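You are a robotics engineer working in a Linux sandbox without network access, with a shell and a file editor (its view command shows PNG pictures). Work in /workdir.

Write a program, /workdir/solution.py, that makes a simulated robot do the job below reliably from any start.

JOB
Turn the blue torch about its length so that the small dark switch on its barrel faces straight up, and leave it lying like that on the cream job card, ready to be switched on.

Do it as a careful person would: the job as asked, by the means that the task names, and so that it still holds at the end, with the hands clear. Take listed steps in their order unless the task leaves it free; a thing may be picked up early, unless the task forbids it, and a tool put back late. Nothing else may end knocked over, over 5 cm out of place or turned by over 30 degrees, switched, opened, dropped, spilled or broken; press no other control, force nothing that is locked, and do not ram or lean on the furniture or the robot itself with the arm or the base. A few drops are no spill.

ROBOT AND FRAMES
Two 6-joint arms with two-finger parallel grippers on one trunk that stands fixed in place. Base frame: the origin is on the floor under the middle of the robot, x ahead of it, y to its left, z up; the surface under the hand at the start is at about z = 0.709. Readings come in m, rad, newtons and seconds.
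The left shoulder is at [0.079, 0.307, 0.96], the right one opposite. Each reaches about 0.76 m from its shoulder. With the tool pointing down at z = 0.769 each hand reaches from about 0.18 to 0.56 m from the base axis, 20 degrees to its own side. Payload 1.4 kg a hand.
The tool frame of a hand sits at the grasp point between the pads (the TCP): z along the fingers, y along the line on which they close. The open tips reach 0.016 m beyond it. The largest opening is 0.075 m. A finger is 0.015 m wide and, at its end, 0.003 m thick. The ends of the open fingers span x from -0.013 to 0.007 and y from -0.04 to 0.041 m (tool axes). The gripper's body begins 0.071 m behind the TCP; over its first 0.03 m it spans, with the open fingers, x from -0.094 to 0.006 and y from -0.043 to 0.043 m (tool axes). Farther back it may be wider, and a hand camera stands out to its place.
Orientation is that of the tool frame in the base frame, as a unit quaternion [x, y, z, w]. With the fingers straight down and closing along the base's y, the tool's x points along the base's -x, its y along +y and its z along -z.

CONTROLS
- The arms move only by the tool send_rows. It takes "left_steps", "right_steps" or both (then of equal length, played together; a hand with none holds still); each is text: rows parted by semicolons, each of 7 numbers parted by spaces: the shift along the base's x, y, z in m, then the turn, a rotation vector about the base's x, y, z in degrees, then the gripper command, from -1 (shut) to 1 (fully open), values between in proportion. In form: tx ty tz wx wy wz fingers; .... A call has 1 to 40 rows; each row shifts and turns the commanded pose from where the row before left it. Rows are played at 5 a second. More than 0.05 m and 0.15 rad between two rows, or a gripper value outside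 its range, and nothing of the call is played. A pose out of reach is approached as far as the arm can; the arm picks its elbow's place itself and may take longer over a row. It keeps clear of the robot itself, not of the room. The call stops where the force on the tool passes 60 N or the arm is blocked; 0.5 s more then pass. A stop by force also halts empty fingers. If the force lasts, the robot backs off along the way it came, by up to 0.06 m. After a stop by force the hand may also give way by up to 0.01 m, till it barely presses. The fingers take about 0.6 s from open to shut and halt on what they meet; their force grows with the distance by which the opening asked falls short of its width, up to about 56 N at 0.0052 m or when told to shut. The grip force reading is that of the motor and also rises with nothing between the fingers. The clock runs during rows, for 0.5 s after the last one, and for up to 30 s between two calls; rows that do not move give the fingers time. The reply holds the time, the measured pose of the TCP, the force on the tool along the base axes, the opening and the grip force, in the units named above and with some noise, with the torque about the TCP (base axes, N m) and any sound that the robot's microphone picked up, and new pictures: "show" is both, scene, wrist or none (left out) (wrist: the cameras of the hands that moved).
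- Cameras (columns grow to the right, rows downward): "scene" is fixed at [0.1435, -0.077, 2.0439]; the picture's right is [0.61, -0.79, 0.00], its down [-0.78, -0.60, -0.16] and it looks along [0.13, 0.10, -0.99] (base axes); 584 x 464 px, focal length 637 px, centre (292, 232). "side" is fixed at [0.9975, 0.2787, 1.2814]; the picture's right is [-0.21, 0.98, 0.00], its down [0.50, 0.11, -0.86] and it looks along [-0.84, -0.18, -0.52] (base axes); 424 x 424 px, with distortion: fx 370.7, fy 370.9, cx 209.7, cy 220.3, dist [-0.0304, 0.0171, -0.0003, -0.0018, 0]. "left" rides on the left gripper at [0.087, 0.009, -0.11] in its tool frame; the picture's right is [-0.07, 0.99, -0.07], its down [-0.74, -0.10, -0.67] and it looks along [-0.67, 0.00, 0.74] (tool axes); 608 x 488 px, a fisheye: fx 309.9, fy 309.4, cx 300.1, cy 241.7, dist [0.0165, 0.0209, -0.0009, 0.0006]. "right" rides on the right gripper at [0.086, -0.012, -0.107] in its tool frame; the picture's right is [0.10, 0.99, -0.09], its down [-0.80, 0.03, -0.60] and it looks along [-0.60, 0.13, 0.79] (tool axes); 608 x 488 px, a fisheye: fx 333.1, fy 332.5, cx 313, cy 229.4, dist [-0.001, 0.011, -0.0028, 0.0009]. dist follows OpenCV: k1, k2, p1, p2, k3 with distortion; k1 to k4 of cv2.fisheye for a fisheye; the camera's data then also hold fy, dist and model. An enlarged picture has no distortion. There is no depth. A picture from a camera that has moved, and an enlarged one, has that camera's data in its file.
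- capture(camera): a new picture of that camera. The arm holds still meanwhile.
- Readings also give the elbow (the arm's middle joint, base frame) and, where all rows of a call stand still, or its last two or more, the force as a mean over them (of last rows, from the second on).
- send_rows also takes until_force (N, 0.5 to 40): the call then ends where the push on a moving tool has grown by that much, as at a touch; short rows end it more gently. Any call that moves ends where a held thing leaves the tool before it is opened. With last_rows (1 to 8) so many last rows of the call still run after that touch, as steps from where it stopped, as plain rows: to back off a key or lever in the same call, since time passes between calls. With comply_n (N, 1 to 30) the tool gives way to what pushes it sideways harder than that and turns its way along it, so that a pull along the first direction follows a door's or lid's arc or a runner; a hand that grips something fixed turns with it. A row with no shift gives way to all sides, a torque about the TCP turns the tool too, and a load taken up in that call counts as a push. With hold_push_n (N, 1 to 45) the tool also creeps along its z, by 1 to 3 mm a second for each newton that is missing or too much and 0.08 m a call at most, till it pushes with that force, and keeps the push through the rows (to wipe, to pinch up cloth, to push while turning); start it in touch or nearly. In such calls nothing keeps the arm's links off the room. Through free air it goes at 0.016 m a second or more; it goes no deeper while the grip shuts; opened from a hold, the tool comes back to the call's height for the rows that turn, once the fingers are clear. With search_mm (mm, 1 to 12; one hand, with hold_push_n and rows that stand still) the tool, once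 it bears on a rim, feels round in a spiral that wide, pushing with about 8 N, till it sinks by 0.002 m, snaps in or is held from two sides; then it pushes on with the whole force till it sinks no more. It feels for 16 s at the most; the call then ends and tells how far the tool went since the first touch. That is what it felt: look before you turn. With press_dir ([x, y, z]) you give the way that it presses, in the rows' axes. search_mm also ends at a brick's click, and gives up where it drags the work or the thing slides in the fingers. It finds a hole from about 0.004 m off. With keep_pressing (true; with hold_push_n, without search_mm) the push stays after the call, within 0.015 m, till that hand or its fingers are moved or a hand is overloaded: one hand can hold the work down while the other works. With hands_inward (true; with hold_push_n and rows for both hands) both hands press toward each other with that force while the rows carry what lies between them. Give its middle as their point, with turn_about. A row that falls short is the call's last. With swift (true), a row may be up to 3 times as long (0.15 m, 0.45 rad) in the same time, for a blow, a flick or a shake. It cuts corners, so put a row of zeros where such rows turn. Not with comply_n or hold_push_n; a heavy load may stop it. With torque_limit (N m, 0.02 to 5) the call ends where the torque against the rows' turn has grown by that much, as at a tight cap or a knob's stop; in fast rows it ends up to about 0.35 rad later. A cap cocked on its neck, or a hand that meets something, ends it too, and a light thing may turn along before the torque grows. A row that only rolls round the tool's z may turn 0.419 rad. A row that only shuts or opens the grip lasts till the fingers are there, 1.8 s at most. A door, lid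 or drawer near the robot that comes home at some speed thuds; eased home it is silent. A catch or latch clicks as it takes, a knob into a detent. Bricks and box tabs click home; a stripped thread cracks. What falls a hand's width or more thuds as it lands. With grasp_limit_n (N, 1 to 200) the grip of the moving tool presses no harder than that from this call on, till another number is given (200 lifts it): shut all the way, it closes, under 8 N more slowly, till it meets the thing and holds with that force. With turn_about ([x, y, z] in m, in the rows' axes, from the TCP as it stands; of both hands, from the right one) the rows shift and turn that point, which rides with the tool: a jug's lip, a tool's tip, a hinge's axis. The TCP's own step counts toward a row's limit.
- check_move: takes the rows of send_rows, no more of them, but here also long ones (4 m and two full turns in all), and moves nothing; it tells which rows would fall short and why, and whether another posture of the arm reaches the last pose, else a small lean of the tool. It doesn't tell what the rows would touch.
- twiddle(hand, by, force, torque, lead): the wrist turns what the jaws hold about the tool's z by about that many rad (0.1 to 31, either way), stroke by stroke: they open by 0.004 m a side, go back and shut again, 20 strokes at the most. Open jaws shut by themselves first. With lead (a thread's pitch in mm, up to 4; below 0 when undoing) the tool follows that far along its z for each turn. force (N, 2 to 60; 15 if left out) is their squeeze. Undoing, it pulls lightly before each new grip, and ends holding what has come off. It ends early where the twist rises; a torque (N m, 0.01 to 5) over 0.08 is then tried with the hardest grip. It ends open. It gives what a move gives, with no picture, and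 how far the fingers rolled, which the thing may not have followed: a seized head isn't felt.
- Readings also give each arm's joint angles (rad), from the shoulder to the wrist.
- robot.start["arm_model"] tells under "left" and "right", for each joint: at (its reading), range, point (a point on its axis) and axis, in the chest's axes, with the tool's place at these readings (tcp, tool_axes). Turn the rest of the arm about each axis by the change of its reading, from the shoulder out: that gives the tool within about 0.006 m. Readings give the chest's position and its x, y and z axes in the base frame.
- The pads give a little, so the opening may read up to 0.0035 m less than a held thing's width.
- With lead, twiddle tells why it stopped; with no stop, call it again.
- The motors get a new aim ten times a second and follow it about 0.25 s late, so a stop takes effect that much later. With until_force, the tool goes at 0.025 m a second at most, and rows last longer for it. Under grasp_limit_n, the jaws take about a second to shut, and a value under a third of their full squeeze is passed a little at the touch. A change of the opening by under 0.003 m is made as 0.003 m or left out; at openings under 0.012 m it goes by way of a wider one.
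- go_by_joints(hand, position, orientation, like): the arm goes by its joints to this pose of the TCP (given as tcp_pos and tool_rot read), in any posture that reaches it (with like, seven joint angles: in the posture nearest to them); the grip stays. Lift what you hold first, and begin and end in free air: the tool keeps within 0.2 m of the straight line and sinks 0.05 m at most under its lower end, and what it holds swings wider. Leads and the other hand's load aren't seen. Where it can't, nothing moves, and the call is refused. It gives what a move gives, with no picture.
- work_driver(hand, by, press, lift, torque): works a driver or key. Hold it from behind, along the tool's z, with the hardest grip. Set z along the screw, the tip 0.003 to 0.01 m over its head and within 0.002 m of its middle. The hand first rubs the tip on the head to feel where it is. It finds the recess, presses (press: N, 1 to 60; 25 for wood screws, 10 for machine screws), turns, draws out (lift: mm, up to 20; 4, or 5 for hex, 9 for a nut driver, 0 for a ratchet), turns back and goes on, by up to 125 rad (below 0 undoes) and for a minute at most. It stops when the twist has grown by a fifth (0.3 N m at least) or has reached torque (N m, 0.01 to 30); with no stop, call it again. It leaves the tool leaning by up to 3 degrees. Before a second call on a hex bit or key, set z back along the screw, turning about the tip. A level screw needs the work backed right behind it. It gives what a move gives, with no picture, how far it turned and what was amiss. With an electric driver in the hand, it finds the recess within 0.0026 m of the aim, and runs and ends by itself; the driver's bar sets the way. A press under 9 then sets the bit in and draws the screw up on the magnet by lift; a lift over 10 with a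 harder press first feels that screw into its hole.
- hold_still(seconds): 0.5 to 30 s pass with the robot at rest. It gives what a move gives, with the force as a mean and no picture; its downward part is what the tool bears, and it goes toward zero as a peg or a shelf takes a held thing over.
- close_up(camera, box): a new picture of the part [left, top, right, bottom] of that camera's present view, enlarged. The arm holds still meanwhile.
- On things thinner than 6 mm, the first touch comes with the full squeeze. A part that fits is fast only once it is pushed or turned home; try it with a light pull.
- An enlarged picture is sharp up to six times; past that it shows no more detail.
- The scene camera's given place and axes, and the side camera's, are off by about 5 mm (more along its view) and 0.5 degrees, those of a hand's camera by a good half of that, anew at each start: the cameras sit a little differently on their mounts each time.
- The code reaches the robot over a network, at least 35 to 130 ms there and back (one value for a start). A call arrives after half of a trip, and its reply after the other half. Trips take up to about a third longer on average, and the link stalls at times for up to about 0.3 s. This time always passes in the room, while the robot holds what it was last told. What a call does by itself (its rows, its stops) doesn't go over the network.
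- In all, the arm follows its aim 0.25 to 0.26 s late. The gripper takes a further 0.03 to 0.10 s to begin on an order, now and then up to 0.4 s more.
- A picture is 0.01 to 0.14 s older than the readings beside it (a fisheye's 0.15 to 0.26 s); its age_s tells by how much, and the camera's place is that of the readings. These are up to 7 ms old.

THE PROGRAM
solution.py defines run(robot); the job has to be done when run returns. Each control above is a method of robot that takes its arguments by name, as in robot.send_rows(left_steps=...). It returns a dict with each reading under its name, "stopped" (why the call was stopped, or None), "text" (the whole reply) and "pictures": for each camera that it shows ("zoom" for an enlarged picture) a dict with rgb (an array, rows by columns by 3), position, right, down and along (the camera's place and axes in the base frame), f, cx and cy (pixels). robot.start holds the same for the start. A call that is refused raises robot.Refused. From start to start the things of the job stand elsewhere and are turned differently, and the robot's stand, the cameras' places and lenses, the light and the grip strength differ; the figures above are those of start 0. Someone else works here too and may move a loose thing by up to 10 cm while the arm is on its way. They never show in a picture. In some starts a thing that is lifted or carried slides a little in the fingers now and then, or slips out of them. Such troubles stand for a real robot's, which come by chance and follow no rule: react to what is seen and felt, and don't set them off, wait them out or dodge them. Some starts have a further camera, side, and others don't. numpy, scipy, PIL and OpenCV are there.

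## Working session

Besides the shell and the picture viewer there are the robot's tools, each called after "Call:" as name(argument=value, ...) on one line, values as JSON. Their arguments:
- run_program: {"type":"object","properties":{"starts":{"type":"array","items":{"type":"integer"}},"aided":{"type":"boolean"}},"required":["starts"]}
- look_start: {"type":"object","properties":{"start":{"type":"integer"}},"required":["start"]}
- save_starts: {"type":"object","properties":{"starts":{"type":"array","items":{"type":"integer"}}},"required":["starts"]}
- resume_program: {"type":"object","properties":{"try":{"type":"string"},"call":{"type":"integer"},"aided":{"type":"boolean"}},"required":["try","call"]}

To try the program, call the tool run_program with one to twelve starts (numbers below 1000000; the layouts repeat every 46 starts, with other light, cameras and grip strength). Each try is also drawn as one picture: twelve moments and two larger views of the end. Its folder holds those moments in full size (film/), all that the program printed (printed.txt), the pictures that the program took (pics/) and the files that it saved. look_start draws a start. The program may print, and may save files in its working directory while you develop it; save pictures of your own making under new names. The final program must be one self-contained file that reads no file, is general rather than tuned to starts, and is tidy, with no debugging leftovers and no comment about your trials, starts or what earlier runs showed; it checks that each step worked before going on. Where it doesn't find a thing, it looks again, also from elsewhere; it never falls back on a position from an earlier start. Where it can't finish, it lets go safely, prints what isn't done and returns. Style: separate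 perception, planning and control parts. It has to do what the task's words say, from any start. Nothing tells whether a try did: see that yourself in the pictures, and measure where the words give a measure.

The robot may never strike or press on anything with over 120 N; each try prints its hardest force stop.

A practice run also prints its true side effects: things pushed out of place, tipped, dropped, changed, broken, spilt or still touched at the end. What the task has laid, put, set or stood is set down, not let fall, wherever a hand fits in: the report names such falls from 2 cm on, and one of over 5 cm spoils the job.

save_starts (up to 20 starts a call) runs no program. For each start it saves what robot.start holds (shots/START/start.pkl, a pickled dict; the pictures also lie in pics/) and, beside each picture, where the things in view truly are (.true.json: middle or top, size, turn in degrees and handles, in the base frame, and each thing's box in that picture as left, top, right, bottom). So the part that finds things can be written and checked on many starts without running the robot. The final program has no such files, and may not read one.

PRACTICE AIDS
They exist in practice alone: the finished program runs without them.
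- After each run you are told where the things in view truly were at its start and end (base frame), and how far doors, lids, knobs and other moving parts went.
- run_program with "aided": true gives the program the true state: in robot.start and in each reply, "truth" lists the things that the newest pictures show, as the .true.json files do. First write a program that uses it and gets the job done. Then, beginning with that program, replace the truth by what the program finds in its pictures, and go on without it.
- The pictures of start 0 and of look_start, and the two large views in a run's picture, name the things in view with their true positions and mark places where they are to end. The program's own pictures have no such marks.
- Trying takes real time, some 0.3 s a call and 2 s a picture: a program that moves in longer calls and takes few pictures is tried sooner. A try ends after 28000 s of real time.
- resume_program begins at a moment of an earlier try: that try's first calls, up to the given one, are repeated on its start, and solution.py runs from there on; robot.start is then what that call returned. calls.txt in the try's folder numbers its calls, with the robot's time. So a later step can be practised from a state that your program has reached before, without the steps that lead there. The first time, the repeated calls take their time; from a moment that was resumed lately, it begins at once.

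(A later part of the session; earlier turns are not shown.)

```bash
cd /workdir; cat src/p4_job.py
```

```text
# ======================================================================
# The job
# ======================================================================

SURVEY_VIEWS = 6
MOST_ROUNDS = 24
ROLL_TOLERANCE = 12 * DEG


class Job:
    def __init__(self, robot):
        self.robot = robot
        arms = {side: Arm(robot.start, side) for side in SIDES}
        self.survey = Survey(arms, min(arm.tool[2, 3] for arm in arms.values()) - 0.22)
        self.hands = {side: Hand(robot, Planner(arm, self.survey)) for side, arm in arms.items()}
        self.fixed_cameras = [camera for camera in ("scene", "side") if camera in robot.start["pictures"]]
        self.calibrated = set()
        self.failed_grasps = Counter()
        self.hand = self.hands["right"]
        self.torch = self.card = self.overview = None
        self.switch_seen = self.laid_down = False

    # ---- looking

    def view(self, camera, reply=None):
        picture = (reply or self.robot.capture(camera=camera))["pictures"][camera]
        view = View(camera, picture, self.hands[camera].joints if camera in SIDES else None)
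        view.pose = self.survey.camera_pose(view)
        return view

    def park(self):
        for hand in self.hands.values():
            if abs(hand.joints - hand.planner.lookouts()[0]).max() > 0.1:
                hand.travel(hand.planner.lookouts()[0])

    def look_around(self):
        """Views from the fixed cameras, then from one lookout after another."""
        self.park()
        self.overview = self.view("scene")
        yield self.overview
        yield from map(self.view, self.fixed_cameras[1:])
        for hand in sorted(self.hands.values(), key=lambda hand: hand.side not in self.calibrated):
            for lookout in hand.planner.lookouts():
                hand.travel(lookout)
                yield from map(self.view, [hand.side, "scene"])
            self.park()

    def first_look(self):
        """Find card, torch and obstacles well enough to choose an arm."""
        for side in SIDES:
            self.survey.add(self.view(side, self.robot.start))
        for count, view in enumerate(self.look_around(), 1):
            self.survey.add(view)
            cameras = {seen.camera for seen in self.survey.views_of("card")}
            if count >= len(self.fixed_cameras) and len(cameras) >= 2 and self.survey.thing("torch"):
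                break
        if not (self.survey.thing("card") and self.survey.thing("torch")):
            raise Setback("torch and card were not both found")
        self.adopt_survey()
        self.park()

    def look_again(self):
        torch_seen = card_seen = False
        for view in self.look_around():
            torch_seen = torch_seen or self.spot_torch(view)
            card_seen = card_seen or self.spot_card(view)
            if torch_seen and card_seen:
                self.map_obstacles()
                self.park()
                return
        raise Setback(f"the {'card' if torch_seen else 'torch'} is not to be seen")

    def calibrate(self, hand):
        """Learn where this hand truly is from views of the card in several postures."""
        earlier, good = [hand.joints], 0
        while good < SURVEY_VIEWS and len(earlier) <= 2 * SURVEY_VIEWS:
            card, torch = self.survey.thing("card"), self.survey.thing("torch")
            earlier.append(hand.planner.viewpoint(card, torch, earlier, 0.11 if good else 0.16))
            hand.travel(earlier[-1])
            view = self.view(hand.side)
            self.survey.add(view)
            if view in self.survey.views_of("card"):
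                good += 1
            else:
                self.survey.add(self.view("scene"))
        if good < SURVEY_VIEWS / 2:
            raise Setback(f"the {hand.side} hand's camera did not see the card")
        self.calibrated.add(hand.side)
        if len(self.calibrated) == 1:
            self.adopt_survey()
        else:
            self.look_again()

    def adopt_survey(self):
        self.card = self.survey.thing("card")
        self.note_torch(self.survey.thing("torch"), self.survey.views_of("torch"))
        self.map_obstacles()

    def map_obstacles(self):
        self.overview.pose = self.survey.camera_pose(self.overview)
        obstacles = Obstacles(self.overview, self.card, self.torch)
        for hand in self.hands.values():
            hand.planner.obstacles = obstacles

    def note_torch(self, torch, views):
        """Take a new torch pose. A switch that doesn't show is where it was reckoned to be, or else underneath."""
        evidence = sum(switch_evidence(view, torch) for view in views)
        roll = switch_roll(evidence)
        self.switch_seen = roll is not None
        if roll is None:
            roll = self.torch.roll if self.torch else nearest_rest(np.angle(evidence @ np.exp(1j * ROLLS)))
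            if np.interp(wrap(roll), ROLLS, evidence) < -0.3:
                roll = SWITCH_UP + np.copysign(4 * FLAT, wrap(roll - SWITCH_UP))
        self.torch = replace(torch, roll=wrap(roll))

    def spot_torch(self, view):
        """Find the lying torch in a view; tells whether it was there."""
        torch = track_torch(view, self.torch) if view.camera in self.calibrated else None
        torch = torch or find_torch(view, self.survey.bench, self.survey.length)
        if torch:
            eye = view.pose[:3, 3]
            lowest = self.survey.bench + RESTING_HEIGHT * torch.length
            height = np.clip(torch.centre[2], lowest - 0.003, lowest + RIM_HEIGHT)
            centre = eye + (torch.centre - eye) * (height - eye[2]) / (torch.centre[2] - eye[2])
            self.note_torch(torch, [view])
            self.torch = replace(self.torch, centre=centre)
        return torch is not None

    def spot_card(self, view):
        """Follow the card if a view shows it in full or beyond its last outline; tells whether it was there."""
        corners, whole = find_card(view, self.survey.bench, self.card.size, 0.08)
        if corners is None or norm(corners.mean(0) - self.card.centre) > 0.25:
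            return False
        if whole or self.card.margin(corners).min() < -0.012:
            self.card = replace(Card.between(corners), size=self.card.size)
        return True

    def watch_load(self, hold):
        """See how the torch sits in the fingers and whether the card is still in its place."""
        self.torch = Torch.at(self.hand.pose @ np.linalg.inv(hold), self.torch.length)
        self.check_grip()
        view = self.view(self.hand.side)
        torch = track_torch(view, self.torch)
        if torch:
            self.note_torch(torch, [view])
        if not self.spot_card(view):
            any(self.spot_card(self.view(camera)) for camera in self.fixed_cameras)
        return np.linalg.solve(self.torch.pose(), self.hand.pose)

    def on_card(self):
        return self.laid_down and self.card.margin(self.torch.axis_points([0.3, 0.6])).min() > 0.005

    def switch_up(self):
        return self.switch_seen and abs(self.torch.roll - SWITCH_UP) < ROLL_TOLERANCE

    # ---- handling

    def choose_hand(self):
        def cost(hand):
            grasps = hand.planner.grasps(self.torch, self.card, self.failed_grasps)
            if not grasps:
                return 1000 + norm(self.torch.centre - hand.arm.points[1])
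            return grasps[0].cost + 2 * (hand.side not in self.calibrated)

        while True:
            hand = min(self.hands.values(), key=cost)
            if hand is not self.hand:
                self.park()
                self.hand = hand
            if hand.side in self.calibrated:
                return
            self.calibrate(hand)

    def choose_grasp(self):
        for grasp in self.hand.planner.grasps(self.torch, self.card, self.failed_grasps):
            pose = self.torch.level_pose() @ grasp.pose
            if self.hand.can_reach([hover(pose), pose]):
                return grasp
        raise Setback("no grasp on the torch is within reach")

    def choose_place(self, hold, height):
        _, places = self.hand.planner.placements(hold, self.torch, self.card)
        for place in places[:60]:
            way = line(self.torch.pose(), shift(z=height) @ place, 0.03) @ hold
            if self.hand.planner.slack(way).min() > -0.02 and self.hand.can_reach([*way, place @ hold]):
                return place, way
        raise Setback("no place for the torch is within reach")

    def hover_over_torch(self):
        """Gives a grasp once the hand, from just above it, sees the torch lie as the grasp assumes."""
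        for _ in range(4):
            grasp, expected = self.choose_grasp(), self.torch
            self.hand.travel(self.hand.planner.joints_for(hover(expected.level_pose() @ grasp.pose)))
            if not self.spot_torch(self.view(self.hand.side)):
                break
            if norm(self.torch.landmarks() - expected.landmarks()).max() < 0.012:
                if abs(wrap(self.torch.roll - expected.roll)) < FLAT / 2:
                    return grasp
        raise Setback("the torch is no longer where it was")

    def pick(self):
        """Gives the hand's pose in the frame of the torch that it now holds."""
        hand, grasp = self.hand, self.hover_over_torch()
        kind, diameter = (grasp.part, grasp.lean), 2 * grasp.part.radius * self.torch.length
        roomy = hand.planner.lies_open(self.torch, self.card) and self.failed_grasps[kind] % 2 == 0
        hand.open_to(diameter + (0.012 if roomy else 0.003))
        clear = grasp.depth + diameter / 2
        hand.settle(raised(self.torch.level_pose() @ grasp.pose, clear + 0.012), (0.004, 0.002, 0.004))
        expected = self.torch
        if not self.spot_torch(self.view(hand.side)) or norm(self.torch.centre - expected.centre) > 0.01:
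            raise Setback("the torch is not under the fingers")

        aside = 0.0025 * (0, 1, -1)[self.failed_grasps[kind] % 3]
        pose = self.torch.level_pose() @ grasp.pose @ shift(y=aside)
        self.failed_grasps[kind] += 1
        hand.settle(raised(pose, clear + 0.002), (0.004, 0.0008, 0.004))
        if grasp.depth - hand.creep(pose, -upward(pose)) < grasp.part.least_depth:
            raise Setback("the fingers did not get down round the torch")
        hand.shut()
        if not 0.85 < hand.width / diameter < 1.05:
            self.unclasp()
            raise Setback("the fingers did not close on the torch")
        self.failed_grasps[kind] -= 1
        return np.linalg.solve(self.torch.pose(), hand.pose)

    def holding(self):
        return self.hand.opening == 0 and self.hand.width > 0.1 * self.torch.length

    def check_grip(self):
        if not self.holding():
            raise Setback("the torch has left the fingers")

    def place(self, hold):
        hand = self.hand
        height = TURN_HEIGHT if self.card.margin(self.torch.centre) > 0.02 else CARRY_HEIGHT
        level = self.survey.bench + RESTING_HEIGHT * self.torch.length + height
        hand.settle(shift(z=np.clip(level - self.torch.centre[2], 0.01, height)) @ hand.pose, 0.003)
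        hold = self.watch_load(hold)
        for _ in range(3):
            place, way = self.choose_place(hold, height)
            card, carried = self.card, hold
            hand.glide(*way)
            hold = self.watch_load(hold)
            if norm(self.card.centre - card.centre) < 0.008 and abs(hold - carried)[:3, :3].max() < 0.1:
                break
        hand.settle(shift(z=0.01) @ place @ hold, 0.003)
        self.check_grip()
        if hand.creep(shift(z=-0.03) @ place @ hold, -Z) < 0.002:
            raise Setback("the torch did not come down on the card")
        self.torch = Torch.at(place, self.torch.length)
        self.laid_down = True
        self.unclasp()
        self.withdraw()
        view = self.view(hand.side)
        self.spot_card(view)
        if not self.spot_torch(view):
            raise Setback("the torch did not stay where it was put")

    def unclasp(self):
        self.hand.open_to(self.hand.width + 0.012)

    def withdraw(self):
        """Set down what the hand still holds, and lift it clear with open fingers."""
        hand = self.hand
        if self.holding():
            hand.creep(shift(z=self.survey.bench - hand.pose[2, 3]) @ hand.pose, -Z)
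            self.unclasp()
        if hand.opening < FULL_OPENING:
            hand.glide(*hand.planner.way_up(hand.pose))
            hand.open_to(FULL_OPENING)

    def do(self):
        """Gives None when the job is seen to be done, else what is missing."""
        in_view = False
        for _ in range(MOST_ROUNDS):
            try:
                if not self.torch:
                    self.first_look()
                elif not in_view:
                    self.withdraw()
                    self.look_again()
                    if self.on_card() and self.switch_up():
                        return None
                self.choose_hand()
                self.place(self.pick())
                in_view = self.on_card() and not self.switch_up()
            except (Setback, self.robot.Refused) as setback:
                print(f"Trying again: {setback}.")
                in_view = False
        with suppress(Setback, self.robot.Refused):
            self.withdraw()
            self.park()
        return "the switch was not seen to face up" if self.on_card() else "the torch is not lying on the card"


def run(robot):
    problem = Job(robot).do()
    print(f"Not done: {problem}." if problem else "The torch lies on the card with its switch up.")
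```

```bash
cd /workdir; cat src/p2_planning.py
```

```text
# ======================================================================
# Planning
# ======================================================================

# The torch rests on one of ten flats, and the switch sits over the edge between two of them.
# The topmost place where the switch stays without a hand on the torch is half a flat from the vertical.
FLAT = 36 * DEG
SWITCH_UP = FLAT / 2
MOST_LEAN = 27 * DEG
CARRY_HEIGHT = RIM_HEIGHT + 0.006
TURN_HEIGHT = 0.014

# Balls that cover the hand above its fingers, in the tool frame: (x, y, z, radius). The first is the camera.
HAND_BALLS = np.array([
    (0.09, 0, -0.125, 0.02), (0.04, 0, -0.13, 0.012), (-0.044, 0, -0.165, 0.055), (-0.044, 0, -0.24, 0.045),
    (-0.09, 0.04, -0.08, 0.02), (-0.09, -0.04, -0.08, 0.02), (-0.005, 0.04, -0.08, 0.018),
    (-0.005, -0.04, -0.08, 0.018), (-0.04, 0, -0.04, 0.02)])
OPEN_TIPS = np.array([(0, 0.04, TIP_REACH), (0, -0.04, TIP_REACH)])


@dataclass(frozen=True)
class Part:
    """Where to hold the torch. Station and radius are in torch lengths; depths are of the fingertips past its axis."""
    station: float
    radius: float
    depth: float
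    least_depth: float


WAIST = Part(0.46, 0.092, 0.0105, 0.003)
TAIL = Part(SWITCH_SPAN[1] + 0.1, 0.092, 0.0105, 0.003)
HEAD = Part(0.17, 0.132, 0.009, -0.005)


@dataclass
class Grasp:
    """pose is the hand's, in the torch's level frame."""
    part: Part
    lean: float
    depth: float
    pose: np.ndarray
    cost: float


def hinge(shortfall):
    return np.maximum(shortfall, 0)


def nearest_rest(roll):
    return SWITCH_UP + np.round((roll - SWITCH_UP) / FLAT) * FLAT


def grid(*choices):
    return [column.ravel() for column in np.meshgrid(*choices, indexing="ij")]


def line(start, end, stride):
    """Poses at most stride metres and 3 * stride rad apart on the straight way to end, without start."""
    rotation = Rotation.from_matrix(end[:3, :3] @ start[:3, :3].T).as_rotvec()
    stretch = end[:3, 3] - start[:3, 3]
    share = np.linspace(0, 1, int(max(norm(stretch), norm(rotation) / 3) / stride) + 2)[1:]
    poses = turn(unit(rotation), share * norm(rotation)) @ start
    poses[:, :3, 3] = start[:3, 3] + np.outer(share, stretch)
    return poses


def upward(pose):
    """The way up in the plane of a hand's fingers."""
    across = pose[..., :3, 1]
    return unit(Z - across * across[..., 2:])


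def raised(pose, height):
    return shift(*np.moveaxis(upward(pose) * height, -1, 0)) @ pose


def hover(pose):
    """Where the hand's camera sees the whole torch that the hand holds at pose."""
    return raised(pose, 0.055) @ shift(z=-0.025)


class Planner:
    """Chooses poses for one arm. Poses are true ones; joint angles are as the arm reads them."""

    def __init__(self, arm, survey):
        self.arm, self.survey = arm, survey
        self.sign = SIDES[arm.side]
        self.obstacles = None
        self.random = np.random.default_rng(0)

    def joints_for(self, pose):
        return self.arm.solve(pose) - self.survey.joint_offsets(self.arm.side)

    def pose_at(self, joints):
        return self.arm.pose(joints + self.survey.joint_offsets(self.arm.side))

    def slack(self, pose):
        joints = self.arm.solve(pose)
        return np.minimum(self.arm.slack(joints - self.survey.joint_offsets(self.arm.side)),
                          self.arm.slack(joints) + 0.15)

    def room(self, pose):
        """Least distance of the hand from the bench and the robot itself."""
        centres = apply(pose, HAND_BALLS[:, :3])
        x, y, z = np.moveaxis(centres, -1, 0)
        base = self.arm.points[0]
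        beam = np.maximum(x - base[0] - 0.095, z - self.arm.points[1, 2] + 0.095)
        shoulder = np.hypot(x - base[0], y - base[1]) - 0.07
        return (np.min([z - self.survey.bench, beam, shoulder, x - base[0]], axis=0) - HAND_BALLS[:, 3]).min(-1)

    def clearance(self, pose):
        """Least distance of the hand from what may stand on the bench."""
        return (self.obstacles.distance(apply(pose, HAND_BALLS[:, :3])) - HAND_BALLS[:, 3]).min(-1)

    def free_air(self, pose):
        """Least distance of hand and open fingers from anything, wherever on the bench the torch may lie."""
        tips = apply(pose, OPEN_TIPS)
        under_tips = np.minimum(self.obstacles.distance(tips), tips[..., 2] - self.survey.bench - 0.06)
        return np.min([self.room(pose), self.clearance(pose), under_tips.min(-1)], axis=0)

    def effort(self, pose):
        """Cost of working at a pose and above it; infinite where the arm can't."""
        slack = np.min([self.slack(stop) for stop in (pose, hover(pose), shift(z=CARRY_HEIGHT) @ pose)], axis=0)
        room = np.minimum(self.room(pose), self.room(hover(pose)))
        cost = 6 * hinge(0.25 - slack) + 120 * hinge(0.015 - self.clearance(pose)) + 100 * hinge(0.025 - room)
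        return np.where((slack > 0.015) & (room > 0.006), cost, np.inf)

    def route(self, start, end):
        """Joint waypoints on a short curve to end that keeps clear of things."""
        if self.obstacles is None:
            return [end]
        bulges = self.random.normal(size=(200, 6)) * np.outer(np.linspace(0, 1, 200), [0.1, 0.4, 0.4, 0.4, 0.1, 0])
        share = np.linspace(0, 1, 25)[:, None, None]
        joints = start + share * (end - start) + 4 * share * (1 - share) * bulges
        danger = 300 * hinge(0.045 - self.free_air(self.pose_at(joints))) + 100 * hinge(0.03 - self.arm.slack(joints))
        costs = (norm(np.diff(joints, axis=0)) * (1 + danger[1:] ** 2)).sum(0)
        return joints[1:, costs.argmin()]

    def way_up(self, pose):
        """Poses that take the fingers off the torch, drawn back toward the shoulder where the arm is too short."""
        inward = unit((self.arm.points[0] - pose[:3, 3]) * [1, 1, 0])
        pulls = shift(*np.outer(inward, np.arange(0, 0.04, 0.004)))
        options = pulls @ np.array([raised(pose, 0.03), hover(pose)])[:, None]
        return options[[0, 1], np.minimum(self.slack(options), 0).argmax(1)]

    def _about_base(self, radius, bearing, height, pitch, lean=0.0, spin=0.0):
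        base = shift(*self.arm.points[0, :2]) @ turn(Z, bearing) @ shift(radius, 0, height)
        return base @ turn(Y, -pitch) @ turn(X, lean) @ turn(Z, spin) @ FINGERS_DOWN

    def lookouts(self):
        """High postures near the shoulder from which the hand's camera sweeps the bench; the first is for parking."""
        radius, bearing, rise, pitch = np.transpose([
            (0.21, 23, 0.04, 0), (0.3, -25, 0.1, 30), (0.25, -35, 0.06, 8), (0.26, -65, 0.08, 15)])
        height = self.arm.points[1, 2] + rise
        return self.arm.solve(self._about_base(radius, self.sign * bearing * DEG, height, pitch * DEG))

    def viewpoint(self, card, torch, earlier, least_height):
        """Joint angles, unlike the earlier ones, at which the hand's camera sees the card and if it can the torch."""
        toward = angle_about(Z, X, card.centre - self.arm.points[0])
        low = [0.2, toward - 0.6, self.survey.bench + least_height, -0.2, -0.55, -1.5]
        high = [0.6, toward + 0.6, self.survey.bench + 0.32, 1.0, 0.55, 1.5]
        poses = self._about_base(*self.random.uniform(low, high, (20000, 6)).T)
        outward = self.sign * poses[:, 1, 3]
        safe = (self.slack(poses) > 0.12) & (self.free_air(poses) > 0.04) & (outward > -0.12) & (outward < 0.38)
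        poses = np.concatenate([poses[safe], self.pose_at(self.lookouts())])
        joints = self.joints_for(poses)
        novelty = np.min([norm(joints - other) for other in earlier], axis=0)
        framing = 12 * np.minimum(self._view_margin(poses, card.landmarks()), least_height)
        framing += 0.5 * (self._view_margin(poses, torch.landmarks()) > 0.12)
        return joints[np.argmax(np.minimum(novelty, 1.5) + framing - 4 * norm(poses[:, :3, 3] - card.centre))]

    @staticmethod
    def _view_margin(poses, points):
        """Least angle by which points stay inside the hand camera's picture and clear of the gripper."""
        x, y, z = np.moveaxis(unit(apply(np.linalg.inv(poses), points) - HAND_BALLS[0, :3]), -1, 0)
        down, aside = np.arctan2(-x, z), abs(np.arcsin(y))
        past_gripper = np.maximum(0.6 - down, aside - 0.75 * down + 0.1)
        return np.min([down + 0.02, 0.8 - aside, past_gripper], axis=0).min(-1)

    def lies_open(self, torch, card):
        """Whether no tray's wall can be in the fingers' way."""
        barrel = torch.axis_points([WAIST.station, TAIL.station])
        return card.margin(barrel).min() > 0.02 or self.obstacles.free_radius(barrel).min() > 0.04

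    def grasps(self, torch, card, failures):
        """Grasps from which the torch can be put down again, best first.

        Leaning by half a flat at taking and the other way at putting down rolls the torch on by one flat.
        Beside a wall only upright fingers fit round the barrel, and only leaning ones get at the head.
        """
        if self.lies_open(torch, card):
            barrel_costs, head_costs = (0, 0.3), (14, 14)
        else:
            barrel_costs, head_costs = (0, 22), (26, 14)
        flip, pitch = grid([0, np.pi], np.arange(-10, 56, 4) * DEG)
        grasps = []
        for lean in (0, -FLAT / 2, FLAT / 2):
            switch_at_finger = abs(np.cos(torch.roll - lean)) < np.sin(42 * DEG)
            for part, part_costs in ((TAIL if switch_at_finger else WAIST, barrel_costs), (HEAD, head_costs)):
                depth = part.depth - 0.01 * abs(lean)
                poses = (shift((part.station - 0.5) * torch.length) @ turn(X, lean) @ turn(Z, flip) @ turn(Y, -pitch)
                         @ FINGERS_DOWN @ shift(z=depth / np.cos(pitch) - TIP_REACH))
                costs = self.effort(torch.level_pose() @ poses) + flip / 2 + abs(pitch - 18 * DEG)
                costs += part_costs[lean != 0] + 5 * failures[part, lean]
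                for pose, cost in zip(poses[np.isfinite(costs)], costs[np.isfinite(costs)]):
                    onward_costs, _ = self.placements(turn(X, -torch.roll) @ pose, torch, card)
                    if len(onward_costs):
                        grasps.append(Grasp(part, lean, depth, pose, cost + onward_costs[0]))
        return sorted(grasps, key=lambda grasp: grasp.cost)

    def placements(self, hold, torch, card):
        """Costs and poses of the torch put down, best first. hold is the hand's pose in the torch's frame.

        Where this arm can't reach the card, the best place is between the arms, for the other to go on from.
        """
        upright = -angle_about(X, Z, -hold[:3, 2])
        rests = nearest_rest(upright) + FLAT * np.array([-1, 0, 1])
        along, aside = grid(np.array([-0.22, -0.15, -0.09, -0.04, 0.05]) * torch.length, [0, -0.02, 0.02])
        roll, swing = grid(rests[abs(rests - upright) < MOST_LEAN], np.arange(-90, 91, 10) * DEG)
        heading = turn(Z, torch.yaw + swing)
        on_card = shift(*card.centre) @ heading @ shift(along, aside)[:, None]
        between_arms = shift(*grid([0.35, 0.5], [-0.08, -0.02]), card.centre[2])[:, None] @ heading
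        poses = (np.concatenate([on_card, between_arms]) @ shift(z=RESTING_HEIGHT * torch.length)
                 @ turn(Y, RESTING_PITCH) @ turn(X, roll))
        spine = apply(poses, np.outer(np.array([0.08, 0.24, 0.5, 0.97]) - 0.5, X) * torch.length)
        costs = self.effort(poses @ hold) + 0.3 * abs(swing) + 25 * norm((poses[..., :3, 3] - card.centre)[..., :2])
        costs += np.minimum(hinge(0.012 - card.margin(spine)) @ [10, 150, 900, 100], 40)
        costs += 300 * hinge(0.025 - self.obstacles.free_radius(spine)).sum(-1)
        costs += 12 * abs(wrap(roll - SWITCH_UP)) / FLAT
        costs, poses = costs[np.isfinite(costs)], poses[np.isfinite(costs)]
        return np.sort(costs), poses[np.argsort(costs)]
```

```bash
cd /workdir; cat src/p1_perception.py
```

```text
# ======================================================================
# Perception
# ======================================================================

# Outline of the torch, in torch lengths: (distance from the lens, radius).
PROFILE = np.array([
    (0, 0), (0, 0.118), (0.012, 0.132), (0.225, 0.132), (0.26, 0.127), (0.365, 0.09),
    (0.85, 0.09), (0.87, 0.085), (0.895, 0.092), (0.98, 0.092), (0.997, 0.065), (1, 0)])
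BARREL_RADIUS = 0.092
RESTING_HEIGHT = 0.119
RESTING_PITCH = 3 * DEG
USUAL_LENGTH = 0.165
USUAL_CARD = (0.148, 0.105)
SWITCH_SPAN = (0.41, 0.52)
ROLLS = np.arange(-180, 180, 2) * DEG
SEARCH_RADIUS = 1.0
RIM_HEIGHT = 0.036


@dataclass
class Torch:
    """Its x runs from lens to tail; roll is the switch's angle from straight up about x."""
    centre: np.ndarray
    yaw: float
    pitch: float
    length: float
    roll: float = 0.0

    @classmethod
    def at(cls, pose, length):
        yaw, pitch, roll = Rotation.from_matrix(pose[:3, :3]).as_euler("ZYX")
        return cls(pose[:3, 3], yaw, pitch, length, roll)

    def level_pose(self):
        return shift(*self.centre) @ turn(Z, self.yaw) @ turn(Y, self.pitch)

    def pose(self):
        return self.level_pose() @ turn(X, self.roll)

    def axis_points(self, stations):
        return apply(self.level_pose(), np.outer(np.subtract(stations, 0.5) * self.length, X))

    def landmarks(self):
        return self.axis_points([0, 1])


@dataclass
class Card:
    """Its x runs along the long side; it lies on the bench, so it also gives the bench's height."""
    centre: np.ndarray
    yaw: float
    size: np.ndarray

    @classmethod
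    def between(cls, corners):
        """From four corners in the order of landmarks()."""
        along = (corners[0] + corners[3] - corners[1] - corners[2]) / 2
        across = (corners[0] + corners[1] - corners[2] - corners[3]) / 2
        return cls(corners.mean(0), np.arctan2(along[1], along[0]), norm(np.array([along, across])))

    def pose(self):
        return shift(*self.centre) @ turn(Z, self.yaw)

    def landmarks(self):
        signs = np.array([(1, 1, 0), (-1, 1, 0), (-1, -1, 0), (1, -1, 0)])
        return apply(self.pose(), signs * np.append(self.size, 0) / 2)

    def margin(self, points):
        """How far points lie inside the card's edge, seen from above."""
        local = (points - self.centre) @ self.pose()[:3, :2]
        return (self.size / 2 - abs(local)).min(-1)


class View:
    """One picture with its lens model and its colours measured against the grey of the room."""

    def __init__(self, camera, picture, joints=None):
        self.camera, self.joints = camera, joints
        axes = np.column_stack([picture["right"], picture["down"], picture["along"]])
        self.read_pose = self.pose = make_pose(picture["position"], Rotation.from_matrix(axes))
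        self.focal = np.array([picture["f"], picture.get("fy", picture["f"])])
        self.middle = np.array([picture["cx"], picture["cy"]]) - 0.5
        self.fisheye = picture.get("model") == "fisheye"
        self.distortion = np.array(picture.get("dist", np.zeros(5)), float)

        image = cv2.GaussianBlur(picture["rgb"].astype(np.float32), (0, 0), 0.7)
        self.extent = np.array(image.shape[1::-1])
        samples = image[::3, ::3].reshape(-1, 3) + 1
        grey = np.median(samples, 0)
        for spread in (0.3, 0.15):
            ratio = samples / grey
            plain = (np.ptp(ratio, axis=1) <= spread * ratio.max(1)) & (abs(ratio.mean(1) - 1.3) < 0.6)
            grey = np.median(samples[plain], 0) if plain.any() else grey
        red, green, blue = np.moveaxis(image / grey, -1, 0)
        self.light = (red + green) / 2
        self.blue = blue - red
        self.tint = self.blue / (blue + red + 0.3)
        self.pink = (red - green) / (red + green + 0.3)
        self.teal = (green - red) / np.maximum(self.blue, 0.01)

    def _distort(self, flat):
        x, y = np.moveaxis(flat, -1, 0)
        square = x * x + y * y
        if self.fisheye:
            return flat * np.polyval([*self.distortion[::-1], 1], square)[..., None]
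        k1, k2, p1, p2, k3 = self.distortion
        gain = np.polyval([k3, k2, k1, 1], np.minimum(square, 1)) + 2 * (p1 * y + p2 * x)
        return flat * gain[..., None] + square[..., None] * [p2, p1]

    def rays(self, pixels):
        """Unit rays through pixels, in the camera's axes."""
        flat = seen = (pixels - self.middle) / self.focal
        for _ in range(12):
            flat = flat + 0.7 * (seen - self._distort(flat))
        angle = (norm(flat) if self.fisheye else np.arctan(norm(flat)))[..., None]
        return np.concatenate([unit(flat) * np.sin(angle), np.cos(angle)], -1)

    def bearings(self, points):
        return unit((points - self.pose[:3, 3]) @ self.pose[:3, :3])

    def project(self, points):
        rays = self.bearings(points)
        angle = np.minimum(np.arctan2(norm(rays[..., :2]), rays[..., 2]), 1.5)[..., None]
        flat = unit(rays[..., :2]) * (angle if self.fisheye else np.tan(angle))
        return self._distort(flat) * self.focal + self.middle

    def on_plane(self, pixels, height):
        rays = self.rays(pixels) @ self.pose[:3, :3].T
        return self.pose[:3, 3] + rays * (height - self.pose[2, 3]) / np.minimum(rays[..., 2:], -0.05)

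    def pixel_size(self, point):
        return norm(point - self.pose[:3, 3]) / self.focal[0]

    def frames(self, pixels, border=4):
        return ((pixels >= border) & (pixels < self.extent - border)).all(-1)


def sample(image, pixels):
    return ndimage.map_coordinates(image, [pixels[..., 1], pixels[..., 0]], order=1, mode="nearest")


def blobs(mask, least):
    """The connected parts of a mask that have at least so many pixels."""
    labels, _ = ndimage.label(mask)
    return [labels == label for label in np.flatnonzero(np.bincount(labels.ravel()) >= least) if label]


def outline(view, mask, strength):
    """Sub-pixel points, with tangents, where strength falls off at the rim of a mask."""
    points, tangents = [np.zeros((0, 2))], [np.zeros((0, 2))]
    steps = np.arange(-3, 3.1, 0.5)
    for contour in cv2.findContours(mask.astype(np.uint8), cv2.RETR_EXTERNAL, cv2.CHAIN_APPROX_NONE)[0]:
        rim = contour[:, 0].astype(float)
        if len(rim) < 30:
            continue
        tangent = unit(ndimage.gaussian_filter1d(rim, 2.5, axis=0, order=1, mode="wrap"))
        outward = tangent[:, ::-1] * [-1, 1]
        fall = -np.diff(sample(strength, rim[:, None] + steps[:, None] * outward[:, None]))
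        weight = np.maximum(fall, 0) ** 2 + 1e-12
        edge = rim + outward * (weight @ (steps[1:] - 0.25) / weight.sum(1))[:, None]
        points.append(edge[view.frames(rim)])
        tangents.append(tangent[view.frames(rim)])
    return np.concatenate(points), np.concatenate(tangents)


def profile_distances(step=0.004):
    """Table of the signed distance to PROFILE, for stations from -1 to 2 and radii up to 1."""
    grid = np.stack(np.meshgrid(np.arange(-1, 2, step), np.arange(0, 1, step), indexing="ij"), -1)
    distance = np.full(grid.shape[:2], np.inf)
    for start, stretch in zip(PROFILE, np.diff(PROFILE, axis=0)):
        share = np.clip((grid - start) @ stretch / (stretch @ stretch), 0, 1)
        distance = np.minimum(distance, norm(grid - start - share[..., None] * stretch))
    inside = grid[..., 1] < np.interp(grid[..., 0], *PROFILE[1:].T, left=0)
    table = np.where(inside, -distance, distance)
    return lambda station, radius: sample(table, np.stack([radius, station + 1], -1) / step)


DISTANCE_TO_PROFILE = profile_distances()


def silhouette_gaps(view, rays, torch):
    """By how many pixels each ray passes outside the torch (below zero: inside)."""
    camera = np.linalg.inv(torch.level_pose()) @ view.pose
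    origin, rays = camera[:3, 3] / torch.length + X / 2, rays @ camera[:3, :3].T
    crossing = -(rays[:, 1:] @ origin[1:]) / ((rays[:, 1:] ** 2).sum(1) + 1e-9)
    nearest = np.outer(np.clip(origin[0] + crossing * rays[:, 0], 0, 1), X)
    depth, span = ((nearest - origin) * rays).sum(1), 0.35
    for count in (25, 9, 9):
        depths = depth[:, None] + np.linspace(-span, span, count)
        points = origin + depths[..., None] * rays[:, None]
        gaps = DISTANCE_TO_PROFILE(points[..., 0], norm(points[..., 1:]))
        depth, span = depths[np.arange(len(rays)), gaps.argmin(1)], span * 2 / (count - 1)
    return gaps.min(1) / np.maximum(depth, 0.2) * view.focal[0]


def fit_torch(view, rays, guess):
    """Fit the torch's silhouette to outline rays; gives the torch and a score of at most 1.

    Rays inside the silhouette may come from what hides the torch, so they count far less than rays outside.
    """
    def build(values):
        return replace(guess, centre=guess.centre + values[:3], yaw=guess.yaw + values[3],
                       pitch=guess.pitch + values[4])

    def residuals(values, scale):
        gaps = silhouette_gaps(view, rays, build(values)) / scale
        return np.append(gaps / (1 + gaps ** 2) ** np.where(gaps > 0, 0.25, 0.5), values[4] / (2 * DEG))

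    pixels = guess.length / view.pixel_size(guess.centre)
    tolerance = 0.7 + 0.004 * pixels
    values = np.zeros(5)
    for scale in (0.15 * pixels, 0.03 * pixels, 0.7 * tolerance):
        values = least_squares(residuals, values, args=(scale,), x_scale=[0.01] * 3 + [0.1] * 2,
                               ftol=1e-3, max_nfev=20).x
    torch = build(values)
    gaps = silhouette_gaps(view, rays, torch)
    return torch, np.mean(abs(gaps) < tolerance) - 2 * np.mean(gaps > 2 * tolerance)


def blue_blobs(view):
    """Patches of the torch's blue, which is lighter and less green than the blue of crates and bins."""
    for blob in blobs(ndimage.binary_opening((view.tint > 0.14) & (view.teal < 0.6) & (view.blue > 0.2)), 150):
        strength = np.percentile(view.blue[blob], 75)
        if strength > 0.5:
            bright = ndimage.binary_opening(blob & (view.blue > 0.3 * strength))
            yield from blobs(ndimage.binary_fill_holes(ndimage.binary_closing(bright, iterations=2)), 150)


def outline_rays(view, blob, count=120):
    edge, _ = outline(view, blob, view.blue)
    return view.rays(edge[::len(edge) // count + 1])


def covered_share(view, blob, torch):
    """How much of the torch's length falls on the blob."""
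    pixels = view.project(torch.axis_points(np.linspace(0.08, 0.97, 20)))
    return np.mean(view.frames(pixels, 0) & (sample(blob.astype(np.float32), pixels) > 0.5))


def find_torch(view, bench, length, least_score=0.6):
    """The blue shape in a view that has the outline and about the size of the lying torch."""
    best, best_score = None, least_score
    height = bench + 0.03
    for blob in blue_blobs(view):
        area = view.on_plane(np.argwhere(blob)[::5, ::-1], height)
        middle = area.mean(0)
        along, across = np.linalg.svd(area - middle, full_matrices=False)[2][:2]
        reach = (area - middle) @ along
        rays = outline_rays(view, blob)
        slender = 0.6 < np.ptp(reach) / length < 1.7 and np.ptp(area @ across) < 0.7 * length
        if not slender or len(rays) < 40 or np.median(view.teal[blob]) > 0.42 or norm(middle[:2]) > SEARCH_RADIUS:
            continue
        middle = middle + along * (reach.max() + reach.min()) / 2
        for tail in (along, -along):
            torch, score = fit_torch(view, rays, Torch(middle, np.arctan2(tail[1], tail[0]), RESTING_PITCH, length))
            nearness = (view.pose[2, 3] - torch.centre[2]) / (view.pose[2, 3] - height)
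            if score > best_score and 0.65 < nearness < 1.5 and covered_share(view, blob, torch) >= 0.85:
                best, best_score = torch, score
    return best


def track_torch(view, expected):
    """The torch where it is about as expected, also if fingers or the picture's edge hide part of it."""
    parts = [blob for blob in blue_blobs(view) if covered_share(view, blob, expected) > 0]
    if not parts:
        return None
    blob = np.any(parts, axis=0)
    rays = outline_rays(view, blob, 250)
    rays = rays[silhouette_gaps(view, rays, expected) * view.pixel_size(expected.centre) < 0.025]
    if len(rays) < 40:
        return None
    torch, score = fit_torch(view, rays, expected)
    DEBUG.append((torch, score))
    return torch if score > 0.45 and covered_share(view, blob, torch) >= 0.6 else None


def switch_evidence(view, torch):
    """For each of ROLLS: above zero where the barrel is dark at the switch's station, below where it is blue."""
    pose = torch.level_pose()
    radial = turn(X, ROLLS)[:, :3, 2]

    def blueness(stations):
        rings = (np.subtract(stations, 0.5)[:, None, None] * X + 0.096 * radial) * torch.length
        pixels = view.project(apply(pose, rings))
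        return sample(view.blue, pixels) * view.frames(pixels, 0)

    beside = blueness([SWITCH_SPAN[0] - 0.04, SWITCH_SPAN[1] + 0.07]).min(0)
    dark = 1 - blueness(np.linspace(*SWITCH_SPAN, 9)[2:-2]).mean(0) / np.maximum(beside, 0.1)
    facing = radial @ pose[:3, :3].T @ unit(view.pose[:3, 3] - torch.centre)
    weight = np.clip((facing - 0.3) / 0.2, 0, 1) * (beside > 0.4) * 0.001 / view.pixel_size(torch.centre)
    return weight * (np.clip(dark, 0, 1) - 0.5)


def switch_roll(evidence):
    """The angle of the dark patch in summed evidence, or None if no switch shows."""
    smooth = ndimage.gaussian_filter1d(evidence, 3, mode="wrap")
    if smooth.max() < 0.08:
        return None
    near = abs(wrap(ROLLS - ROLLS[smooth.argmax()])) < 40 * DEG
    dark = np.clip(evidence / smooth.max(), 0, 0.4)
    return np.angle((dark * near) @ np.exp(1j * ROLLS))


def card_sides(view, blob, bench):
    """Four lines around a pale blob on the bench, as (normal, offset, whether a real edge was seen)."""
    pixels, tangents = outline(view, blob, view.light)
    if len(pixels) < 60:
        return None
    points = view.on_plane(pixels, bench)
    grain = view.pixel_size(points.mean(0))
    normals = unit(np.cross(view.on_plane(pixels + tangents, bench) - points, Z))[:, :2]
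    points = points[:, :2]
    hull = cv2.convexHull(points.astype(np.float32))
    outer = np.array([cv2.pointPolygonTest(hull, tuple(point), True) for point in points]) < 2 * grain
    heading = np.angle(((normals[outer] @ [1, 1j]) ** 4).sum()) / 4
    sides = []
    for angle in heading + np.arange(4) * np.pi / 2:
        outward = np.array([np.cos(angle), np.sin(angle)])
        side = (outward, (points @ outward).max(), False)
        edge = points[outer & (normals @ outward > np.cos(20 * DEG))]
        if len(edge) >= 12:
            dx, dy, *through = cv2.fitLine((edge / grain).astype(np.float32), cv2.DIST_WELSCH, 0.7, 0.01, 1e-4)[:, 0]
            normal = np.array([dy, -dx]) * np.sign(outward @ [dy, -dx])
            offset = normal @ through * grain
            on_line = edge[abs(edge @ normal - offset) < grain]
            if len(on_line) >= 12 and np.ptp(on_line @ [dx, dy]) > 0.03 and normal @ outward > np.cos(12 * DEG):
                side = (normal, offset, True)
        sides.append(side)
    return sides


def pale_blobs(view):
    """Bright patches at several thresholds; parts that only the torch divides count as one."""
    blue = ndimage.binary_dilation(view.tint > 0.08, iterations=3)
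    for level in (1.45, 1.8, 2.3):
        pale = ndimage.binary_opening((view.light > level) & (abs(view.tint + 0.09) < 0.15))
        pale = ndimage.binary_fill_holes(pale)
        yield from blobs(pale, 500)
        for blob in blobs(pale | blue, 500):
            if len(blobs(blob & pale, 60)) > 1:
                yield blob & pale


def find_card(view, bench, size, tolerance):
    """Corners of the printed cream rectangle of about that size, and whether all its edges were seen."""
    best, best_score = (None, False), -np.inf
    for blob in pale_blobs(view):
        sides = card_sides(view, blob, bench)
        if sides is None:
            continue
        normals, offsets, seen = map(np.array, zip(*sides))
        corners = np.array([[*np.linalg.solve(normals[[i - 1, i]], offsets[[i - 1, i]]), bench] for i in range(4)])
        if np.diff(Card.between(corners).size) > 0:
            corners = np.roll(corners, 1, axis=0)
        card = Card.between(corners)
        scale = card.size / size
        whole = seen.all() and abs(scale - 1).max() < tolerance and np.ptp(scale) < tolerance / 2
        if seen.sum() < 2 or scale.max() > 1 + tolerance or scale.prod() < 0.5:
            continue
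        grid = np.mgrid[-0.44:0.45:0.02, -0.42:0.43:0.03, 0:1].reshape(3, -1).T * np.append(card.size, 0)
        pixels = view.project(apply(card.pose(), grid))
        inside = sample(blob.astype(np.float32), pixels) > 0.99
        if inside.mean() < 0.4:
            continue
        pixels = pixels[inside]
        paper = cv2.morphologyEx(view.light, cv2.MORPH_CLOSE, np.ones((9, 9)))
        ink = np.mean(sample(view.light, pixels) < 0.88 * sample(paper, pixels))
        cream = -np.percentile(sample(view.tint, pixels), 25)
        score = 2 * whole + inside.mean() - np.ptp(scale) - abs(scale - 1).max()
        if ink > 0.03 and cream > 0.03 and np.median(sample(view.pink, pixels)) < 0.055 and score > best_score:
            best, best_score = (corners, whole), score
    return best


class Survey:
    """Bundle adjustment of joint offsets, camera mounts, bench height and the things' sizes and places.

    Each thing has a list of places: a sighting that contradicts the earlier ones opens a new place.
    """

    JOINT_SPREAD = np.array([1.5, 1.5, 2, 3, 3, 3.5]) * DEG
    PLAY_SPREAD = np.full(6, 0.15 * DEG)
    HAND_MOUNT_SPREAD = np.array([0.003] * 3 + [0.3 * DEG] * 3)
    FIXED_MOUNT_SPREAD = np.array([0.005, 0.005, 0.01] + [0.5 * DEG] * 3)
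    PIXEL_NOISE = {"card": 0.4, "torch": 1.5}

    def __init__(self, arms, bench):
        self.arms = arms
        self.priors = {"bench": ([bench], [0.06]), "card size": (USUAL_CARD, (0.01, 0.007)),
                       "length": ([USUAL_LENGTH], [0.015])}
        self.priors.update({side: (np.zeros(6), self.JOINT_SPREAD) for side in arms})
        self.values = {name: np.array(mean) for name, (mean, _) in self.priors.items()}
        self.sightings = []
        self.places = {}
        self.misfit = 0.0

    @property
    def bench(self):
        return self.values["bench"][0]

    @property
    def length(self):
        return self.values["length"][0]

    @property
    def card_size(self):
        return self.values["card size"]

    def joint_offsets(self, side):
        return self.values[side]

    def camera_pose(self, view, values=None):
        values = values or self.values
        mount = values.get(("mount", view.camera), np.zeros(6))
        pose = view.read_pose @ make_pose(mount[:3], Rotation.from_rotvec(mount[3:]))
        if view.joints is None:
            return pose
        joints = view.joints + values[view.camera] + values.get(view, 0)
        true, read = self.arms[view.camera].pose(np.array([joints, view.joints]))
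        return true @ np.linalg.solve(read, pose)

    def thing(self, kind):
        return self._thing_at(self.places[kind], self.values) if kind in self.places else None

    def views_of(self, kind):
        """The views that show a thing at its latest place."""
        return [view for view, seen in self.sightings if self.places.get(kind) in seen]

    def add(self, view):
        """Use whatever the view shows in full; tells whether it showed anything that fits."""
        found = {}
        corners, whole = find_card(view, self.bench, self.card_size, 0.3)
        if whole:
            found["card"] = corners
        torch = find_torch(view, self.bench, self.length, 0.75)
        if torch:
            found["torch"] = torch.landmarks()
        known = set(found) & set(self.places)
        for moved in (set(), {"torch"}, {"card"}, {"card", "torch"}):
            if found and moved <= known and self._try_adding(view, found, known - moved):
                return True
        return False

    def _try_adding(self, view, found, unmoved):
        priors, places, seen = dict(self.priors), dict(self.places), {}
        on_hand = view.joints is not None
        priors["mount", view.camera] = (np.zeros(6), self.HAND_MOUNT_SPREAD if on_hand else self.FIXED_MOUNT_SPREAD)
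        if on_hand:
            priors[view] = (np.zeros(6), self.PLAY_SPREAD)
        for kind, points in found.items():
            yaw = angle_about(Z, X, points[0] - points[1] if kind == "card" else points[1] - points[0])
            if kind not in unmoved:
                places[kind] = (kind, len(self.sightings))
                count = 3 if kind == "card" else 5
                priors[places[kind]] = ([*points.mean(0)[:2], yaw, 0.03, RESTING_PITCH][:count],
                                        [0.3, 0.3, 1, 0.015, 1 * DEG][:count])
            elif kind == "card" and np.cos(yaw - self.thing(kind).yaw) < 0:
                points = np.roll(points, 2, axis=0)
            seen[places[kind]] = view.bearings(points)
        sightings = self.sightings + [(view, seen)]
        values, misfit = self._solve(priors, sightings)
        print("  add", view.camera, list(found), unmoved, round(misfit - self.misfit, 1))
        if misfit > self.misfit + 60:
            return False
        self.priors, self.places, self.sightings, self.values, self.misfit = priors, places, sightings, values, misfit
        for earlier, _ in sightings:
            earlier.pose = self.camera_pose(earlier)
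        return True

    @staticmethod
    def _thing_at(place, values):
        x, y, yaw, *rest = values[place]
        bench = values["bench"][0]
        if place[0] == "card":
            return Card(np.array([x, y, bench]), yaw, values["card size"])
        return Torch(np.array([x, y, bench + rest[0]]), yaw, rest[1], values["length"][0])

    def _solve(self, priors, sightings):
        means, spreads = (np.concatenate(part) for part in zip(*priors.values()))
        cuts = np.cumsum([len(mean) for mean, _ in priors.values()])

        def unpack(scaled):
            return dict(zip(priors, np.split(means + scaled * spreads, cuts)))

        def residuals(scaled):
            values, errors = unpack(scaled), [scaled]
            places = {place for _, seen in sightings for place in seen}
            landmarks = {place: self._thing_at(place, values).landmarks() for place in places}
            for view, seen in sightings:
                camera = self.camera_pose(view, values)
                for place, bearings in seen.items():
                    expected = unit((landmarks[place] - camera[:3, 3]) @ camera[:3, :3])
                    errors.append((expected - bearings).ravel() * view.focal[0] / self.PIXEL_NOISE[place[0]])
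            return np.concatenate(errors)

        start = np.concatenate([self.values.get(name, mean) for name, (mean, _) in priors.items()])
        result = least_squares(residuals, (start - means) / spreads, method="lm", ftol=1e-3)
        return unpack(result.x), 2 * result.cost


class Obstacles:
    """Distance to what may stand on the bench, from an overhead view.

    Dark areas count as trays. Coloured things, and whatever lies out of the picture ahead of the parked hands,
    count as being as tall as the picture allows.
    """

    CELL = RIM_HEIGHT / 4
    TALLEST = 0.245
    PARKED_REACH = 0.39

    def __init__(self, view, card, torch):
        light = ndimage.median_filter(view.light, 5)
        dark = ndimage.binary_opening(light < 0.62 * np.median(light), iterations=2).astype(np.uint8)
        coloured = np.zeros_like(dark)
        for blob in blobs(ndimage.binary_opening((view.tint > 0.085) | (view.tint < -0.21), iterations=2), 200):
            blob = ndimage.binary_dilation(ndimage.binary_fill_holes(blob), iterations=3)
            if covered_share(view, blob, torch) < 0.2:
                cv2.fillConvexPoly(coloured, cv2.convexHull(cv2.findNonZero(blob.astype(np.uint8))), 1)
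            else:
                dark[blob] = 0
        self.corner = np.array([0.1, -0.55, card.centre[2]])
        offsets = np.moveaxis(np.mgrid[:100, :122, :36], 0, -1) * self.CELL
        points = self.corner + offsets
        pixels = view.project(points)
        ahead = (points[..., 0] > self.PARKED_REACH) & (card.margin(points) < -0.04)
        heights = np.where(view.frames(pixels, 0), sample(self.TALLEST * coloured + RIM_HEIGHT * dark, pixels),
                           self.TALLEST * ahead)
        filled = offsets[..., 2] < np.minimum(heights, self.TALLEST) + self.CELL / 2
        self.field = ndimage.distance_transform_edt(np.cumprod(filled, axis=2) == 0) * self.CELL

    def distance(self, points):
        cells = np.moveaxis((points - self.corner) / self.CELL, -1, 0)
        return ndimage.map_coordinates(self.field, cells, order=1, mode="nearest")

    def free_radius(self, points):
        """Level distance from points on the bench to the nearest tray or taller thing, up to a few centimetres."""
        above = points * [1, 1, 0] + (self.corner[2] + 2 * RIM_HEIGHT) * Z
        return np.sqrt(np.maximum(self.distance(above) ** 2 - RIM_HEIGHT ** 2, 0))


DEBUG = []
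```

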